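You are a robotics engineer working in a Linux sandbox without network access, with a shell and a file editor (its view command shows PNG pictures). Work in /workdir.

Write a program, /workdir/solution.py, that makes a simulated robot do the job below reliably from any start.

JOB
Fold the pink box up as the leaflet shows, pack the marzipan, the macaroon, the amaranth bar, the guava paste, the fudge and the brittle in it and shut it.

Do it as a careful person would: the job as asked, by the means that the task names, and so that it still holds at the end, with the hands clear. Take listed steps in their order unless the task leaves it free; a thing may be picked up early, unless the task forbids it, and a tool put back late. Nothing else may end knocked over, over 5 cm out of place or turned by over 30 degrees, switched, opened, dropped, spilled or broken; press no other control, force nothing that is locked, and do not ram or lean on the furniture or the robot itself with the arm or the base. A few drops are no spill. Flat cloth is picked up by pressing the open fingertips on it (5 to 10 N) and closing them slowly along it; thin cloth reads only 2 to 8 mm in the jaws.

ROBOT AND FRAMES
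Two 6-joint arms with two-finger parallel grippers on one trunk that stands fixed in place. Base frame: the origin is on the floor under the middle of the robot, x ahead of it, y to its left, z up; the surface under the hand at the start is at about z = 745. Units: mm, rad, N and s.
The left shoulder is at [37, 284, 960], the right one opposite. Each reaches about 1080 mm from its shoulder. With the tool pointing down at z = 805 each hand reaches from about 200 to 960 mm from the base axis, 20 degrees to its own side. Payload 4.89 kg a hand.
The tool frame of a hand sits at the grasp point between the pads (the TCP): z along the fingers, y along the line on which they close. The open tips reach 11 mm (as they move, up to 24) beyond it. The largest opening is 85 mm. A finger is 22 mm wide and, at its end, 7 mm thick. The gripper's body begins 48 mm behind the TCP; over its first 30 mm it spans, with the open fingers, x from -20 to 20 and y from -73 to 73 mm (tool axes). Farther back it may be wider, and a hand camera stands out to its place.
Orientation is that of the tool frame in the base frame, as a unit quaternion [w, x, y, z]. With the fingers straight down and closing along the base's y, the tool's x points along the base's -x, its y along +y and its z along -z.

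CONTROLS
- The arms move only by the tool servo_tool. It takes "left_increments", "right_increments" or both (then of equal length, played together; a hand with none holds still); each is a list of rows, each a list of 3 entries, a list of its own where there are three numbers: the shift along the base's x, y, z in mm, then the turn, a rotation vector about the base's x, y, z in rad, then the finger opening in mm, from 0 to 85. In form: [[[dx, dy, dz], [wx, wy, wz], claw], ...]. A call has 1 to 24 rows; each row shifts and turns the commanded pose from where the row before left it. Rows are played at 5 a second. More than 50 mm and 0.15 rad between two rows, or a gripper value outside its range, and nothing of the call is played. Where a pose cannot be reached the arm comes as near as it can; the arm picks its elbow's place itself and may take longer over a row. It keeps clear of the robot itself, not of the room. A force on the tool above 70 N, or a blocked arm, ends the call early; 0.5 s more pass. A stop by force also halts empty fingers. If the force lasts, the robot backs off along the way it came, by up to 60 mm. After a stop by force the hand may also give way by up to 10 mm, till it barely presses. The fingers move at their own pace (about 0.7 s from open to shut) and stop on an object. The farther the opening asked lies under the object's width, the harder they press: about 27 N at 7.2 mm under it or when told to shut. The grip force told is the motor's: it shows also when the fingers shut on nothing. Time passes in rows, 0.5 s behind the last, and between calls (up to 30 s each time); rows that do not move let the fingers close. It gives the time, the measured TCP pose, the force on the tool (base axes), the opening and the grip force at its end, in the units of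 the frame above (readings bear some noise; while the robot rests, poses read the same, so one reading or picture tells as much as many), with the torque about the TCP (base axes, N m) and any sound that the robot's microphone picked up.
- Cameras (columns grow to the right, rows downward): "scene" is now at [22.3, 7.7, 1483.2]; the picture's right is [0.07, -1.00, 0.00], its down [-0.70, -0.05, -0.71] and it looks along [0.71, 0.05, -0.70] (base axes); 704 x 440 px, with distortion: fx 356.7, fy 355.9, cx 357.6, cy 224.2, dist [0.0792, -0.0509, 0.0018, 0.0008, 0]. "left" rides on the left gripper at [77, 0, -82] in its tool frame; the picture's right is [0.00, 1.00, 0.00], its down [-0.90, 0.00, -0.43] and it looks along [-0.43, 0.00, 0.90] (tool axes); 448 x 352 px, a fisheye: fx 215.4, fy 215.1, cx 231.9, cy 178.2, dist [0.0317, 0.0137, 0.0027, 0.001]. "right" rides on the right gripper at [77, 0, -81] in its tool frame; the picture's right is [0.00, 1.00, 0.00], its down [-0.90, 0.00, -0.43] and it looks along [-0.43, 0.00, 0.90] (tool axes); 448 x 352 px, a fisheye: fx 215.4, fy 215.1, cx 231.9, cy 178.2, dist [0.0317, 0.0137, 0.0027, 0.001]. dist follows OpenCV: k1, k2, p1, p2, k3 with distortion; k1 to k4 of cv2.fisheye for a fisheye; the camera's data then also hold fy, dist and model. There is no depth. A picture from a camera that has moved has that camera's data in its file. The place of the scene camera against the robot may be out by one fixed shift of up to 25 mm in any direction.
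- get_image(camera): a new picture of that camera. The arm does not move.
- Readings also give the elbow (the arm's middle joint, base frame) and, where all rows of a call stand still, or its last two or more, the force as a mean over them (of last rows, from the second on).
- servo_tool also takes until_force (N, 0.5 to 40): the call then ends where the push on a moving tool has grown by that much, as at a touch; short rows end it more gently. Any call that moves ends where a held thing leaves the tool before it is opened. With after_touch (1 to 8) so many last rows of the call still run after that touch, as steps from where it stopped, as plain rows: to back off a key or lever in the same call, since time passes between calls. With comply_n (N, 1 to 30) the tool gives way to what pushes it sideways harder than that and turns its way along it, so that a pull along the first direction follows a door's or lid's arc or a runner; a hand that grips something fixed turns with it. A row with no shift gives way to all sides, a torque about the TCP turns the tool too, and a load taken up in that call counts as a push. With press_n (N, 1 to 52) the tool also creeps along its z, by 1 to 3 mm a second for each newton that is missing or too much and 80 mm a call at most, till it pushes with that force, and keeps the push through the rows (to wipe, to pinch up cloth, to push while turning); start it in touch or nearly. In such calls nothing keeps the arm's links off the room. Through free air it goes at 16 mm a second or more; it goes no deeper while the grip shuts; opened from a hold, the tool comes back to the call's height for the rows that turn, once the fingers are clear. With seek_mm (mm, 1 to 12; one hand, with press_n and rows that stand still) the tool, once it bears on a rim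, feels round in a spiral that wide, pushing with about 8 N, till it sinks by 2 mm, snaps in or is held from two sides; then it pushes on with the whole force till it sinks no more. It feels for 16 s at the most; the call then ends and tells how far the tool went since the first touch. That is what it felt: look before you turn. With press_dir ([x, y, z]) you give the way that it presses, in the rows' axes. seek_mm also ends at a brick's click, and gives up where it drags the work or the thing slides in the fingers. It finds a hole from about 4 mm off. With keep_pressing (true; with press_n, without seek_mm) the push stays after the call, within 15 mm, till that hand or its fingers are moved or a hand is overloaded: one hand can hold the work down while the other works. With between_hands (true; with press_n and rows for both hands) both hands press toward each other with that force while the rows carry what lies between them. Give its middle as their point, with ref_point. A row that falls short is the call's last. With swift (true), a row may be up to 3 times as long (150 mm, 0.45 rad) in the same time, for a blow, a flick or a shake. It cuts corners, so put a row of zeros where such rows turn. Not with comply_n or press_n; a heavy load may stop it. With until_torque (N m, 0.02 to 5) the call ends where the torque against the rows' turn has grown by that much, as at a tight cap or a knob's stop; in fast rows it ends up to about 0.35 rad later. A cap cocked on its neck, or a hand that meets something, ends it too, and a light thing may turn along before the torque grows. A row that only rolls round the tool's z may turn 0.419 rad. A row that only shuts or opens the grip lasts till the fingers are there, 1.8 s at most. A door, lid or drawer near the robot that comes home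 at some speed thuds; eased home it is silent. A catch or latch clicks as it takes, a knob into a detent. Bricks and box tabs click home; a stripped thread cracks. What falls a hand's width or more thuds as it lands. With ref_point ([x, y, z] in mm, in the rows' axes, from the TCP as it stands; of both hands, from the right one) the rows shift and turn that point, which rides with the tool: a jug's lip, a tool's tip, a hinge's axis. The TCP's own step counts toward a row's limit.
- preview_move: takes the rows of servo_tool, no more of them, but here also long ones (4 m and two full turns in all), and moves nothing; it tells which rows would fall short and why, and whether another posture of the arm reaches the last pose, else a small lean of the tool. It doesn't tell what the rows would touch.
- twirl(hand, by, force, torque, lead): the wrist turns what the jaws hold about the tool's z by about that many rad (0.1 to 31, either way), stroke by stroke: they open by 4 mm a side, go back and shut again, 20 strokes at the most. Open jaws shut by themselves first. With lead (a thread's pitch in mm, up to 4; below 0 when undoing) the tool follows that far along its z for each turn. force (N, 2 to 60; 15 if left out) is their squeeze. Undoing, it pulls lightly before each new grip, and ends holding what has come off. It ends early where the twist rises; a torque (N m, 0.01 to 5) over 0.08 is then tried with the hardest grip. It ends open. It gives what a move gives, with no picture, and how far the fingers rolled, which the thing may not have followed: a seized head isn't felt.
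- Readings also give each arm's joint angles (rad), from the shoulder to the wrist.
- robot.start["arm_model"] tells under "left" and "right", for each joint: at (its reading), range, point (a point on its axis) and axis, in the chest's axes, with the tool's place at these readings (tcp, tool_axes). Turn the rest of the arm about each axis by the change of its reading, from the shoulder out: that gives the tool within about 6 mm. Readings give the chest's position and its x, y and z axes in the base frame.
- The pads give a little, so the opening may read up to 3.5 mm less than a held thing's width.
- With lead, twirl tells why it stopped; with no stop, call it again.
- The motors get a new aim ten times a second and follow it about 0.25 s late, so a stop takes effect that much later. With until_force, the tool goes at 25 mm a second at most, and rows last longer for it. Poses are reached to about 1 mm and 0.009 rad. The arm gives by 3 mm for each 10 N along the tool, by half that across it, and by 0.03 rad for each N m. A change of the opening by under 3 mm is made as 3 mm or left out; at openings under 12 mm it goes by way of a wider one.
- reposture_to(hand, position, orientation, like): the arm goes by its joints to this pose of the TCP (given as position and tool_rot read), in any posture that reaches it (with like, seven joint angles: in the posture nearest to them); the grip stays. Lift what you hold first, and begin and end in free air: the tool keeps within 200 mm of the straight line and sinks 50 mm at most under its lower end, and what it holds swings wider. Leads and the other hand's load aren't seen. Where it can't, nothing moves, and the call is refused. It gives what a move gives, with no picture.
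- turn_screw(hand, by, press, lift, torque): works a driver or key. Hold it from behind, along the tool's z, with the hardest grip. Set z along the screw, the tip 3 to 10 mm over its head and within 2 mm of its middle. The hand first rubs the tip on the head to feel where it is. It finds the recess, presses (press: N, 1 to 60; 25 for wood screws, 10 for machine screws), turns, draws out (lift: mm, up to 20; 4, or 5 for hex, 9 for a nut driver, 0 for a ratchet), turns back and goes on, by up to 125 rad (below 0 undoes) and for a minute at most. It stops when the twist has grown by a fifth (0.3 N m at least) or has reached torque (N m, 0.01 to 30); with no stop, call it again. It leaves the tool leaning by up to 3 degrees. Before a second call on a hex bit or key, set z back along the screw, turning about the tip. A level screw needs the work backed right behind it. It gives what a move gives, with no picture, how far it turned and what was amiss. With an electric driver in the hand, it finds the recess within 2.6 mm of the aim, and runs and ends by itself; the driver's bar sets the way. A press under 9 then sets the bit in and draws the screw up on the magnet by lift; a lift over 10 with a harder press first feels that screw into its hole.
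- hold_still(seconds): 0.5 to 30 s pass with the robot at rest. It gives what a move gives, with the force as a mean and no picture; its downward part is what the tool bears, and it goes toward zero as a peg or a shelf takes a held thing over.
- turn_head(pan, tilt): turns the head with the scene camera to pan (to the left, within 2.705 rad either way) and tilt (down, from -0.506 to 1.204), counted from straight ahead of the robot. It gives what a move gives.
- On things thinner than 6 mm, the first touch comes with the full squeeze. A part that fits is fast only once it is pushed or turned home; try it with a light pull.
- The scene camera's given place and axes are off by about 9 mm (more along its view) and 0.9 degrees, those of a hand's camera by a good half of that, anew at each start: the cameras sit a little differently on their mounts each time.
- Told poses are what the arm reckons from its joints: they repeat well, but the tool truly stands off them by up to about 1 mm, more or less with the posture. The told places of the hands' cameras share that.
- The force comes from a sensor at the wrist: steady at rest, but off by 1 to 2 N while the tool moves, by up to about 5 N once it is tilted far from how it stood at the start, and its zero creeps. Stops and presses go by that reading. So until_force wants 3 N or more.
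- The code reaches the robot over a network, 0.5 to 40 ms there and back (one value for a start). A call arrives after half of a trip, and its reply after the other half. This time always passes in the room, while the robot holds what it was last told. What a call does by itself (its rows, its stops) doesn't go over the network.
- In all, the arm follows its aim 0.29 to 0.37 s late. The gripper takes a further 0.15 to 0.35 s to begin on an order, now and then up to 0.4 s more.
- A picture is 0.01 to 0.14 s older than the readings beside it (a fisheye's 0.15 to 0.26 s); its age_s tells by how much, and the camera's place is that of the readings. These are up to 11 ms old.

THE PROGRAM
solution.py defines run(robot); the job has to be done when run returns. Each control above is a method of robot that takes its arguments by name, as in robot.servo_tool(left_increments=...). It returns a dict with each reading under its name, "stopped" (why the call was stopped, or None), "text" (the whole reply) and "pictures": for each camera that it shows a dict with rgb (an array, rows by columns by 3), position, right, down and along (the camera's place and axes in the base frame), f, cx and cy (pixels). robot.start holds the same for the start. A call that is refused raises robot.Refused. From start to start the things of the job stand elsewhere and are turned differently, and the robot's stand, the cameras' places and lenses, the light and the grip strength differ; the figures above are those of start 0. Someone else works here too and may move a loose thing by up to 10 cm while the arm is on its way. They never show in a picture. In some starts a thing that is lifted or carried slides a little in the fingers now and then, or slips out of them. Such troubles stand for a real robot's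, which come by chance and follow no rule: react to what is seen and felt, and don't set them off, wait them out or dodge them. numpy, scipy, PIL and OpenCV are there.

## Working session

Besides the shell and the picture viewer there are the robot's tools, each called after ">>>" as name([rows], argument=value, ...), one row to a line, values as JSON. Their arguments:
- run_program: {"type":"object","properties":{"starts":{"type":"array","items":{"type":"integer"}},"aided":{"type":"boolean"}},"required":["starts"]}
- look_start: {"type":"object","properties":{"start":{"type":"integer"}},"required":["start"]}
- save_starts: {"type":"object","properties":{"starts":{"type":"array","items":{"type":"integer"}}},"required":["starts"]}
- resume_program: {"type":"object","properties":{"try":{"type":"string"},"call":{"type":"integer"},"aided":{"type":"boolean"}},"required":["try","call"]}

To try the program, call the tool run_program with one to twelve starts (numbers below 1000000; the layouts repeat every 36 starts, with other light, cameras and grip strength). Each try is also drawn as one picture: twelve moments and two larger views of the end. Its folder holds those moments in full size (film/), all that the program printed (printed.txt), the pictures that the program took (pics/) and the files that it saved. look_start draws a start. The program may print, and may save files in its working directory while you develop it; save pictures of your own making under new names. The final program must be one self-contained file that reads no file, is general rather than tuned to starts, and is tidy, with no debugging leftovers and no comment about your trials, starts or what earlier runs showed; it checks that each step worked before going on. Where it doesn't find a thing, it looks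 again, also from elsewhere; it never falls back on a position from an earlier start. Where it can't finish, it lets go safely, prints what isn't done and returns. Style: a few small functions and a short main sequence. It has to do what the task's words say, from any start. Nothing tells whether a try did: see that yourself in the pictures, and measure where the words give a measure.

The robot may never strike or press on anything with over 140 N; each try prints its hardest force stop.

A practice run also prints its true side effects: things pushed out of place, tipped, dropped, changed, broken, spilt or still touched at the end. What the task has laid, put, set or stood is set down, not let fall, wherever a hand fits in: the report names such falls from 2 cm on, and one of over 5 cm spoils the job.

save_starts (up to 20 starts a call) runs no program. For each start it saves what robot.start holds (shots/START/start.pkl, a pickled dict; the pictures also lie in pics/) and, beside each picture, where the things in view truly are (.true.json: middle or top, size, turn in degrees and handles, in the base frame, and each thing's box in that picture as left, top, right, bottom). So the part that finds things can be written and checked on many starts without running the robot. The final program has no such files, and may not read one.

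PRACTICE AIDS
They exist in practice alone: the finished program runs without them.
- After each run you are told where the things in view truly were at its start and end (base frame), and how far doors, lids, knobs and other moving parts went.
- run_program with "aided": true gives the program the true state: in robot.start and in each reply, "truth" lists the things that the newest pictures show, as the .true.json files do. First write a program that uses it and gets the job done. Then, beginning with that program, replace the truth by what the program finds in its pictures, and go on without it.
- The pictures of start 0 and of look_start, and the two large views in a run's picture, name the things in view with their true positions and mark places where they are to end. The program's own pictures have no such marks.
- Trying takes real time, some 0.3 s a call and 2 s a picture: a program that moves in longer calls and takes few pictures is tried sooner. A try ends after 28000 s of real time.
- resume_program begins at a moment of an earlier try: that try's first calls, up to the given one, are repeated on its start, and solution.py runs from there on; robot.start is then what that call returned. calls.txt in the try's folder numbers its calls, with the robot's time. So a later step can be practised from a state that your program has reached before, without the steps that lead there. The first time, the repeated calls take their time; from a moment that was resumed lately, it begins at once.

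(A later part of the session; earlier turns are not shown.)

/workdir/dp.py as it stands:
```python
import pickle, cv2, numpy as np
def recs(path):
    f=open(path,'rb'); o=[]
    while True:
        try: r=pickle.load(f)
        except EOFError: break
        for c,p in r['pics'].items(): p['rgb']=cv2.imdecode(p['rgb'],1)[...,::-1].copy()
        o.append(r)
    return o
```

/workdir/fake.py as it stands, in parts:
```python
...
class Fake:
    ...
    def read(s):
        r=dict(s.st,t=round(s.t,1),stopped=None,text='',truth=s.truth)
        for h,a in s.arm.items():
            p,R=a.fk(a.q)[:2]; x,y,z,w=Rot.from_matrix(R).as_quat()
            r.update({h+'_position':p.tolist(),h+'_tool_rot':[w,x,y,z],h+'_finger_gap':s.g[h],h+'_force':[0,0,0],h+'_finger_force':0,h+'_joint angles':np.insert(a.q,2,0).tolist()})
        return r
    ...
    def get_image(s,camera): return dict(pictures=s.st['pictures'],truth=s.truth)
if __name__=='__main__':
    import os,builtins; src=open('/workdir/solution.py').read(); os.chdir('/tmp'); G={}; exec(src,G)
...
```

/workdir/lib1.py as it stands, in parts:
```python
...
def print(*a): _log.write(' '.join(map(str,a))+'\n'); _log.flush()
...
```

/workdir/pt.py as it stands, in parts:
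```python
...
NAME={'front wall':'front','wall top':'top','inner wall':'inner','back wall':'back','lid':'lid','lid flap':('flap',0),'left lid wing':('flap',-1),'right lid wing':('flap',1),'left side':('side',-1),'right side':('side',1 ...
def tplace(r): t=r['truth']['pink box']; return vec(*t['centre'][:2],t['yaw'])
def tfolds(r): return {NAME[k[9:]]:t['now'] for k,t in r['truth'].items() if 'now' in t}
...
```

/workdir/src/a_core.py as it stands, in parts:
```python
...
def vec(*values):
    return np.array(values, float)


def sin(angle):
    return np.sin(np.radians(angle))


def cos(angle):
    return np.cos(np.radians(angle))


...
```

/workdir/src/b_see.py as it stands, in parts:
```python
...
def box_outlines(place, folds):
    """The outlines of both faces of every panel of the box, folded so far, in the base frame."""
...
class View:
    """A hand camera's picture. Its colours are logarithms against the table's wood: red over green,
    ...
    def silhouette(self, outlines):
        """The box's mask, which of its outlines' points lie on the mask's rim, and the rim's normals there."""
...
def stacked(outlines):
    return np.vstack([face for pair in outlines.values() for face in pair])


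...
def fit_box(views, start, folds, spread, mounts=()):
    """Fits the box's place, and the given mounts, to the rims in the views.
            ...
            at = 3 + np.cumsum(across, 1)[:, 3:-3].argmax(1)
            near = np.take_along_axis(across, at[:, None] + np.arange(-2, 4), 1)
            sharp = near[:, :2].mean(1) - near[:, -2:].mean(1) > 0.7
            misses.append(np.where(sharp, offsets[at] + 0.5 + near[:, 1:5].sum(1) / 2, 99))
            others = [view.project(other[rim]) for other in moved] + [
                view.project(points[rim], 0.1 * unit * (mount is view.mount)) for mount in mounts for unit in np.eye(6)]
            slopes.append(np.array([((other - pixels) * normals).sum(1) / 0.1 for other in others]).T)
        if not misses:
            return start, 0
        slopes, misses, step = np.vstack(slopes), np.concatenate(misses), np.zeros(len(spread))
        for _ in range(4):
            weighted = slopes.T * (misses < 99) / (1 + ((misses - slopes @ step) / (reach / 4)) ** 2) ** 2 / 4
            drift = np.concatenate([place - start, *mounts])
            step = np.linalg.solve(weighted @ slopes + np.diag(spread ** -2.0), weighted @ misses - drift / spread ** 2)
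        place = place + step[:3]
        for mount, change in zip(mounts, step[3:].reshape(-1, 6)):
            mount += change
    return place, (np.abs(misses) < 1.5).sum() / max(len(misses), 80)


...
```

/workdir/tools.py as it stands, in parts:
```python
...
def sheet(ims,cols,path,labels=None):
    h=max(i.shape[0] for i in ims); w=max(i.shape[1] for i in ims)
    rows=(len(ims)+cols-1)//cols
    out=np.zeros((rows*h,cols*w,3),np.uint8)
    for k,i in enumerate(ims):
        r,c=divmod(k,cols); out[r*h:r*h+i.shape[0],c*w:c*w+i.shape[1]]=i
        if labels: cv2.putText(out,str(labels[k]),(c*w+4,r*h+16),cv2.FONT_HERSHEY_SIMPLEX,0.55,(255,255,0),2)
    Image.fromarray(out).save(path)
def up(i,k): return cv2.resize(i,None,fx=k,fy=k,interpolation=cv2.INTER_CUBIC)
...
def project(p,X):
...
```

```bash
cd /workdir && cat src/x_grip.py; grep -v "joints allow" runs/026_start77/log.txt | grep -n -B3 -A6 "ASTRAY" | cut -c1-170 | head -60; grep -c "joints allow" runs/026_start77/log.txt; grep "joints allow" runs/026_start77/log.txt | head -3
```

```text
_job=run
def run(robot):
    if START not in (77,113): return _job(robot)
    try:
        absorb(robot.start); arms=Arms(robot); eyes=Eyes(arms); eyes.place=vec(900,500,0)
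        for name,n in (('guava paste',7),('marzipan',3)):
            t=TRUTH[name]; eyes.sweets[name]=(1,vec(*t['centre'][:2],9),t['yaw']); eyes.sweet(name)
            point,yaw=vec(*t['centre'][:2],9),t['yaw']; w=PACKING[name][0]; turn,spot=grasp_turn(name,point,yaw),tip(w); low=2.5+dip(turn,w)
            arms.go(RIGHT,*[(point+UP*z,turn,w+18,spot) for z in (70,36,low)],STAY)
            for k in range(n):
                for scheme in ((([-3],[2,-3],[-2]),([-4],[2,-4],[-5]))[START==113]):
                    o=f'{name[:5]} {scheme}'; rd=lambda:f" {arms.gap(RIGHT):.1f}/{arms.last['right_finger_force']:.1f}"
                    for d in scheme: arms.grip(RIGHT,w+d); o+=rd()
                    arms.wait(0.6); o+=rd()
                    arms.go(RIGHT,(point+UP*(low+12),turn,None,spot),step=20); o+=' up'+rd()
                    if k%3==0: snap(eyes,[RIGHT]); o+=f" z{TRUTH[name]['centre'][2]:.0f}"
                    arms.go(RIGHT,(point+UP*low,turn,None,spot)); arms.grip(RIGHT,w+18); say(o)
            arms.let_go(RIGHT,130)
    except Exception as e: say(traceback.format_exc()); print('CRASH',repr(e)[:100])
25-guava [2, -3] 34.3/0.1 27.9/3.6 27.9/4.2 up 27.9/3.5 z775
26-guava [-2] 30.4/1.1 30.4/1.1 up 30.4/1.0 z775
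27-   sweets  | marz 1.23 e3 | maca 0.89 e6 | amar 1.02 e2 | guav 0.87 e5 | fudg 0.48 e27 | brit 0.68 e131
28:   ASTRAY right [ 1.8 -1.3 10.2]
29-marzi [-3] 42.0/3.9 42.0/3.9 up 40.5/0.0 z762
30:   ASTRAY right [ 2.1 -0.9  6.1]
31-marzi [2, -3] 45.1/0.1 40.5/0.2 40.5/0.1 up 41.1/2.9 z762
32:   ASTRAY right [-2.9  2.5 -1.8]
33-marzi [-2] 41.1/0.1 41.1/0.0 up 41.6/1.3 z762
34-marzi [-3] 39.6/0.0 39.6/0.1 up 39.6/0.0
35:   ASTRAY right [ -1.   -0.1 -13.7]
36-marzi [2, -3] 44.9/0.1 39.6/0.0 39.6/0.1 up 40.0/1.3
37-marzi [-2] 40.7/0.0 40.7/0.0 up 40.7/0.1
38-marzi [-3] 39.6/0.1 39.6/0.0 up 39.6/0.0
39-marzi [2, -3] 44.9/0.0 39.6/0.1 39.6/0.1 up 40.0/0.2
40-marzi [-2] 40.7/0.0 40.7/0.0 up 40.7/0.0
145
   NOTE ["right joints allow a turn about the tool's z of: [2.967, -3.142]"]
   NOTE ["right joints allow a turn about the tool's z of: [2.967, -3.142]"]
   NOTE ["right joints allow a turn about the tool's z of: [2.793, -3.142]"]
```

```bash
cd /workdir && grep -h NOTE runs/026_start*/log.txt | sed -E "s/\"?'?(left|right) joints allow a turn about the tool's z of: \[[^]]*\]\"?'?,? ?//g" | grep -v 'NOTE \[\]' | sed -E 's/[0-9]+\.?[0-9]*/N/g' | sort | uniq -c | sort -rn | head -20; grep -n -B4 -A3 "ASTRAY" runs/026_start77/log.txt | cut -c1-250 | head -40
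```

```text
      5    NOTE ['heard: click, click']
133-   NOTE ["right joints allow a turn about the tool's z of: [3.142, -2.793]"]
134-   NOTE ["right joints allow a turn about the tool's z of: [3.142, -2.793]"]
135-   NOTE ["right joints allow a turn about the tool's z of: [3.142, -2.793]"]
136-   NOTE ["right joints allow a turn about the tool's z of: [3.142, -2.793]"]
137:   ASTRAY right [ 1.8 -1.3 10.2]
138-marzi [-3] 42.0/3.9 42.0/3.9 up 40.5/0.0 z762
139-   NOTE ["right joints allow a turn about the tool's z of: [3.142, -2.793]"]
140-   NOTE ["right joints allow a turn about the tool's z of: [3.142, -2.793]"]
141-   NOTE ["right joints allow a turn about the tool's z of: [3.142, -2.793]"]
142-   NOTE ["right joints allow a turn about the tool's z of: [3.142, -2.793]"]
143-   NOTE ["right joints allow a turn about the tool's z of: [3.142, -2.793]"]
144:   ASTRAY right [ 2.1 -0.9  6.1]
145-marzi [2, -3] 45.1/0.1 40.5/0.2 40.5/0.1 up 41.1/2.9 z762
146-   NOTE ["right joints allow a turn about the tool's z of: [3.142, -2.793]"]
147-   NOTE ["right joints allow a turn about the tool's z of: [3.142, -2.793]"]
148-   NOTE ["right joints allow a turn about the tool's z of: [3.142, -2.793]"]
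149-   NOTE ["right joints allow a turn about the tool's z of: [3.142, -2.793]"]
150:   ASTRAY right [-2.9  2.5 -1.8]
151-marzi [-2] 41.1/0.1 41.1/0.0 up 41.6/1.3 z762
152-   NOTE ["right joints allow a turn about the tool's z of: [3.142, -2.793]"]
153-   NOTE ["right joints allow a turn about the tool's z of: [3.142, -2.793]"]
--
156-marzi [-3] 39.6/0.0 39.6/0.1 up 39.6/0.0
157-   NOTE ["right joints allow a turn about the tool's z of: [3.142, -2.793]"]
158-   NOTE ["right joints allow a turn about the tool's z of: [3.142, -2.793]"]
159-   NOTE ["right joints allow a turn about the tool's z of: [3.142, -2.793]"]
160:   ASTRAY right [ -1.   -0.1 -13.7]
161-   NOTE ["right joints allow a turn about the tool's z of: [3.142, -2.793]"]
162-   NOTE ["right joints allow a turn about the tool's z of: [3.142, -2.793]"]
163-marzi [2, -3] 44.9/0.1 39.6/0.0 39.6/0.1 up 40.0/1.3
```

View /workdir/runs/026_start77/film.png

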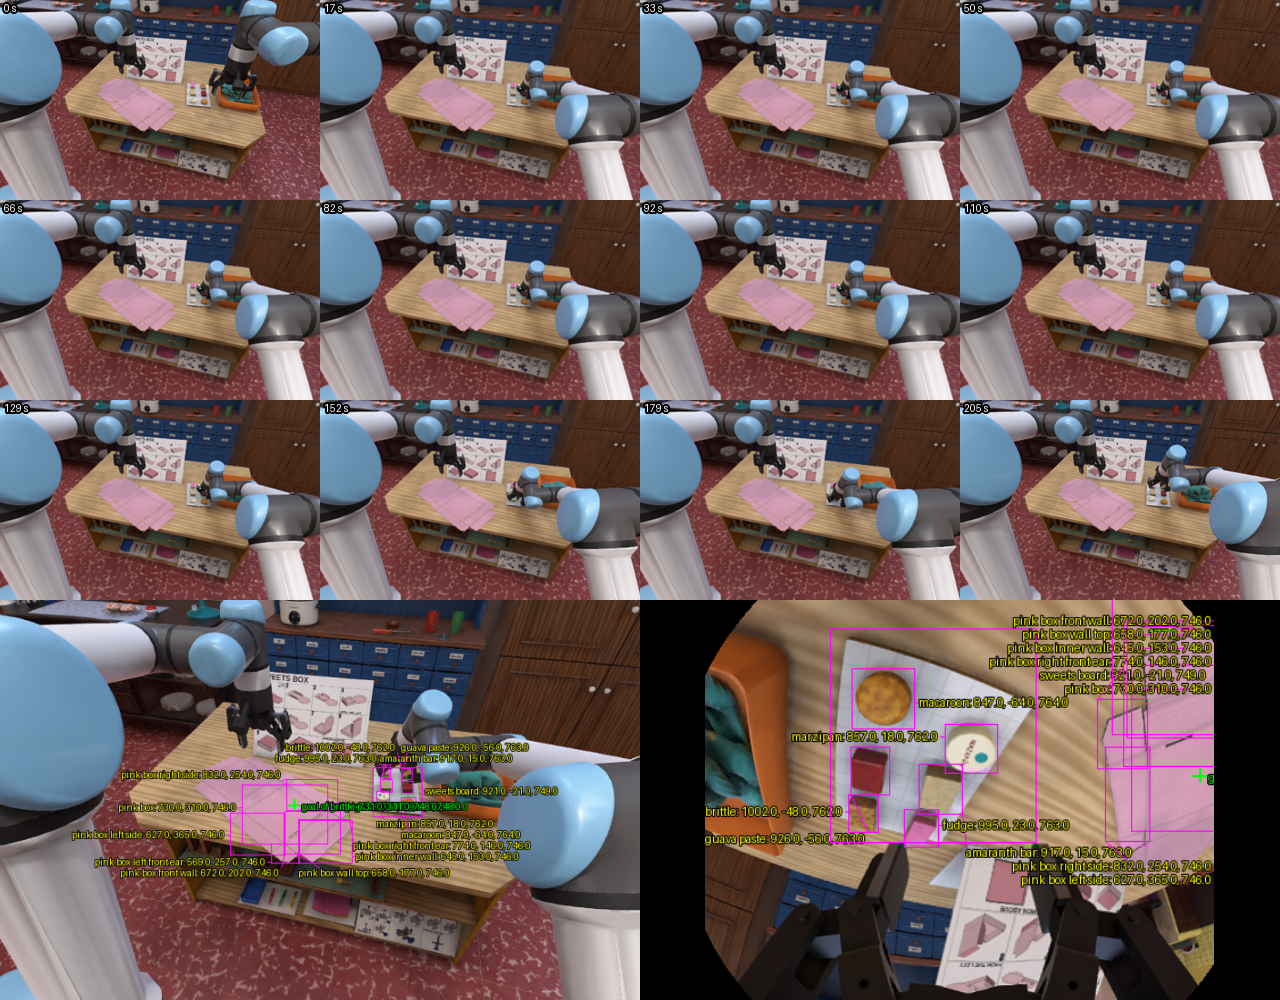

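```bash
cd /workdir && ls runs/026_start77/film; python - <<'E'
from tools import *
import glob
fs=sorted(glob.glob('runs/026_start77/film/*scene*') or glob.glob('runs/026_start77/film/*.png'))
print(fs)
ims=[np.array(Image.open(f).convert('RGB')) for f in fs]
print(ims[0].shape)
h,w=ims[0].shape[:2]
sheet([up(i[int(h*.2):int(h*.75),int(w*.45):],1.6) for i in ims[8:12]],2,'/tmp/a.png')
E
sed -n '140,175p' runs/026_start77/calls.txt | tr '\n' ';'
```

```text
00_0s.png
01_17s.png
02_33s.png
03_50s.png
04_66s.png
05_82s.png
06_92s.png
07_110s.png
08_129s.png
09_152s.png
10_179s.png
11_205s.png
['runs/026_start77/film/00_0s.png', 'runs/026_start77/film/01_17s.png', 'runs/026_start77/film/02_33s.png', 'runs/026_start77/film/03_50s.png', 'runs/026_start77/film/04_66s.png', 'runs/026_start77/film/05_82s.png', 'runs/026_start77/film/06_92s.png', 'runs/026_start77/film/07_110s.png', 'runs/026_start77/film/08_129s.png', 'runs/026_start77/film/09_152s.png', 'runs/026_start77/film/10_179s.png', 'runs/026_start77/film/11_205s.png']
(400, 640, 3)
140 140.4 s servo_tool;141 140.4 s get_image;142 141.8 s servo_tool;143 141.8 s get_image;144 143.9 s servo_tool;145 145.1 s servo_tool;146 146.2 s hold_still;147 146.9 s servo_tool;148 146.9 s get_image;149 147.7 s servo_tool;150 149.8 s servo_tool;151 150.8 s hold_still;152 152.2 s servo_tool;153 153.4 s servo_tool;154 154.5 s hold_still;155 155.2 s servo_tool;156 155.2 s get_image;157 156.0 s servo_tool;158 158.2 s servo_tool;159 159.2 s hold_still;160 160.6 s servo_tool;161 161.7 s hold_still;162 162.5 s servo_tool;163 162.5 s get_image;164 164.3 s servo_tool;165 166.9 s servo_tool;166 167.9 s hold_still;167 169.1 s servo_tool;168 170.2 s hold_still;169 171.0 s servo_tool;170 171.8 s servo_tool;171 173.8 s servo_tool;172 174.9 s servo_tool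;173 175.9 s servo_tool;174 177.0 s hold_still;175 177.8 s servo_tool;
```

View /tmp/a.png

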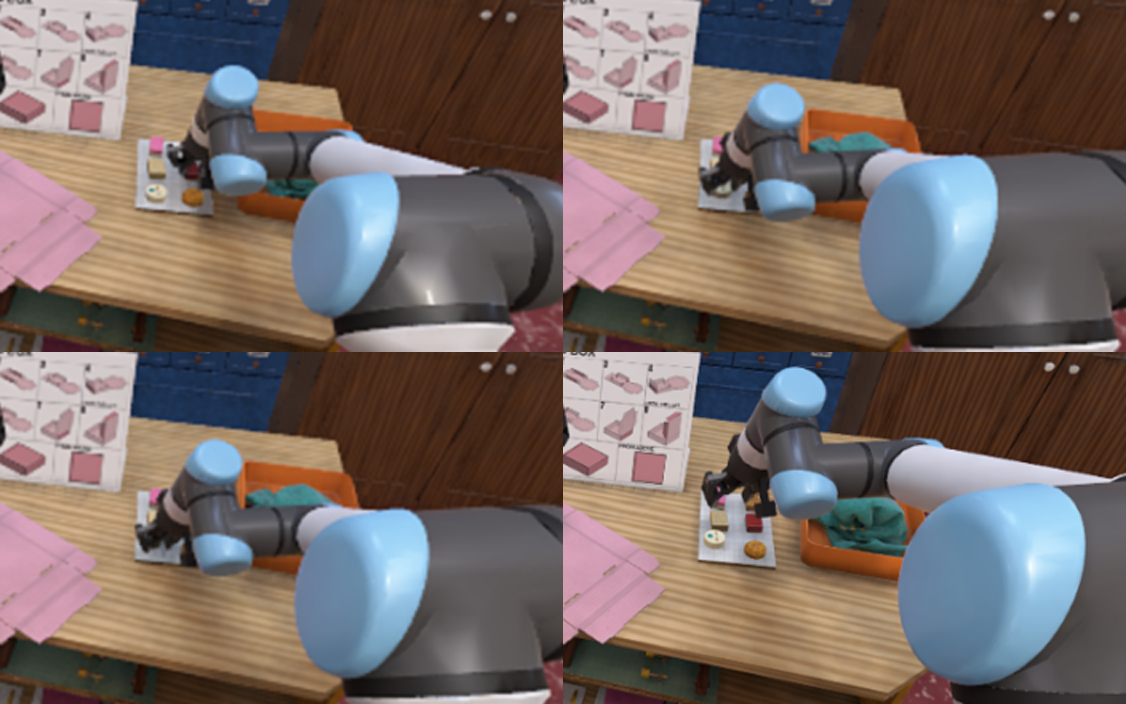

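```bash
cd /workdir && nproc && cat > c8.py <<'E'
import sys, numpy as np, cv2, pickle
from multiprocessing import Pool
from dp import recs
src=''.join(open(f'/workdir/src/{n}.py').read() for n in ('a_core','b_see'))
src=src.replace("return place, (np.abs(misses) < 1.5).sum() / max(len(misses), 80)","return place, [(np.abs(misses) < k).sum() / max(len(misses), 80) for k in (1.5,2.5,3.5)]").replace("return start, 0","return start,[0,0,0]")
exec(src)
def one(run):
    cv2.setNumThreads(1); rng=np.random.default_rng(0); out=[]
    R=recs(f'runs/{run}/data.pkl')
    for k,r in enumerate(R):
        st=r['state']; 
        if r['t']>425 and not r['tag'].startswith(('down','pressed')): continue
        if r['tag'].startswith('down') and R[k-1]['tag']==r['tag']: continue
        if 'pink box' not in r['truth']: continue
        t=r['truth']['pink box']; tp=vec(*t['centre'][:2],t['yaw'])
        folds=R[k+1]['state']['folds'] if k+1<len(R) else {**st['folds'],'back':90,'lid':91}
        vs=[View(p,st['mounts'][h].copy(),st['edge']) for h,p in r['pics'].items()]
        p,q=fit_box(vs,tp+(3,-3,1),folds,40)
        wrong=[]
        for j in range(5):
            a=rng.uniform(0,360); d=rng.uniform(30,110)
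            p2,q2=fit_box(vs,tp+(d*cos(a),d*sin(a),rng.uniform(-20,20)),folds,40)
            if np.linalg.norm((p2-p)*(1,1,2.5))>12: wrong.append((q2,p2-p))
        w=max(wrong,key=lambda w:w[0][1]) if wrong else ([0,0,0],np.zeros(3))
        out.append((run,r['t'],r['tag'],bool(np.any(st['mounts']['left'])),q,p-tp,w[0],w[1]))
    return out
if __name__=='__main__':
    with Pool(6) as P: O=sum(P.map(one,[f'026_start{s}' for s in (38,57,34,67,41,56)]),[])
    pickle.dump(O,open('/tmp/c8.pkl','wb'))
    import collections
    G=collections.defaultdict(list); 
    for o in O: G[(o[3],o[2].split()[0] if o[2] else '')].append(o)
    for k,g in G.items():
        q=np.array([o[4] for o in g]); w=np.array([o[6] for o in g]); j=w[:,1].argmax()
        print(k,len(g),'right min',q.min(0).round(2),'wrong max',w.max(0).round(2),g[j][7].round(),'its right',q[j].round(2))
E
time python c8.py
```

```text
2
(False, '') 21 right min [0.29 0.4  0.5 ] wrong max [0.29 0.38 0.4 ] [  2. -43.  -0.] its right [0.75 0.91 0.99]
(False, 'dragged') 31 right min [0.36 0.52 0.64] wrong max [0.33 0.45 0.55] [11. -3.  2.] its right [0.67 0.87 0.99]
(True, 'dragged') 2 right min [0.8  0.92 0.97] wrong max [0.27 0.34 0.36] [ -9. -35.   0.] its right [0.88 0.95 0.97]
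(True, 'hold') 15 right min [0.71 0.84 0.91] wrong max [0.43 0.5  0.59] [-11. -38.  -1.] its right [0.71 0.89 0.97]
(True, 'over') 10 right min [0.51 0.79 0.85] wrong max [0.41 0.48 0.53] [ 6. 17. -1.] its right [0.79 0.86 0.95]
(True, 'ear') 26 right min [0.64 0.78 0.86] wrong max [0.44 0.59 0.68] [ -6. -18.  -0.] its right [0.73 0.88 0.98]
(True, 'front') 5 right min [0.57 0.84 0.91] wrong max [0.21 0.26 0.31] [-23. -68.  -9.] its right [0.71 0.88 0.95]
(True, 'pushed') 5 right min [0.77 0.9  0.96] wrong max [0.32 0.4  0.49] [19. -9.  4.] its right [0.84 0.97 1.  ]
(True, 'opened') 5 right min [0.53 0.7  0.85] wrong max [0.25 0.31 0.34] [19. -5.  0.] its right [0.62 0.84 0.89]
(True, 'carried') 5 right min [0.64 0.85 0.91] wrong max [0.31 0.4  0.43] [-19.  39.   0.] its right [0.69 0.91 0.99]
(True, 'lid') 5 right min [0.59 0.87 0.96] wrong max [0.17 0.22 0.27] [-13.  -6.   2.] its right [0.68 0.87 0.98]
(True, 'squeezed') 28 right min [0. 0. 0.] wrong max [0.7 0.7 0.7] [-16.  45.  -0.] its right [0.36 0.39 0.4 ]
(True, 'down') 30 right min [0.56 0.64 0.74] wrong max [0.46 0.59 0.65] [-12.  24.  -2.] its right [0.65 0.69 0.81]
(True, 'pressed') 5 right min [0.77 0.97 0.99] wrong max [0.32 0.44 0.48] [ 13. -50.   1.] its right [0.93 0.97 0.99]
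real	1m18.685s
user	2m24.672s
sys	0m9.093s
```

```bash
cd /workdir && cat > v9.py <<'E'
import sys, numpy as np, cv2
from dp import recs
from tools import sheet, up
exec(''.join(open(f'/workdir/src/{n}.py').read() for n in ('a_core','b_see')))
def draw(v,place,folds,k=1.4):
    im=up(np.asarray(v.picture['rgb']),k); o=box_outlines(place,folds); m,rim,n=v.silhouette(o); px=v.project(stacked(o))
    for p,f in zip(px,rim): cv2.circle(im,tuple(np.int32(np.clip(p*k+(k-1)/2,-9,3000))),1,(0,255,0) if f else (0,0,255),-1)
    return im
def views(r): st=r['state']; return [View(p,st['mounts'][h].copy(),st['edge']) for h,p in r['pics'].items()]
def tp(r): t=r['truth']['pink box']; return vec(*t['centre'][:2],t['yaw'])
if __name__=='__main__':
    ims=[]
    R=recs('runs/026_start56/data.pkl'); vs=views(R[0]); p,q=fit_box(vs,tp(R[0]),{},40); print(p-tp(R[0]),q)
    ims+=[draw(v,p,{}) for v in vs]
    for s,t in ((38,409.4),(41,396.6)):
        R=recs(f'runs/026_start{s}/data.pkl'); k=[i for i,r in enumerate(R) if abs(r['t']-t)<.1][0]
        f=dict(R[k]['state']['folds']); f['flap',0]=80; v=views(R[k])[0]; ims.append(draw(v,tp(R[k]),f)); print(f,[(x['name'][9:],x['now']) for x in R[k]['pics']['left']['truth'] if 'now' in x])
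    sheet(ims,2,'/tmp/a.png')
E
python v9.py
```

```text
[ 2.46946168 -5.11705867  1.25804972] 0.413135593220339
{('side', -1): 89, ('side', 1): 89, ('ear', 1, 1): 86, ('ear', -1, 1): 86, ('ear', 1, -1): 86, ('ear', -1, -1): 86, 'front': 89, 'top': 90, 'inner': 88, 'back': 35, ('flap', -1): 94, ('flap', 1): 94, ('flap', 0): 80} [('inner wall', 86.4), ('front wall', 89.4), ('wall top', 92.8), ('right front ear', 89.6), ('left front ear', 89.6), ('right side', 89.5), ('left side', 89.5), ('right back ear', 84.3)]
{('side', -1): 89, ('side', 1): 89, ('ear', 1, 1): 86, ('ear', -1, 1): 86, ('ear', 1, -1): 86, ('ear', -1, -1): 86, 'front': 89, 'top': 90, 'inner': 88, 'back': 35, ('flap', -1): 94, ('flap', 1): 94, ('flap', 0): 80} [('inner wall', 86.7), ('front wall', 89.4), ('wall top', 92.5), ('right front ear', 89.6), ('right side', 89.5), ('left front ear', 89.6), ('left side', 91.0), ('right back ear', 84.6)]
```

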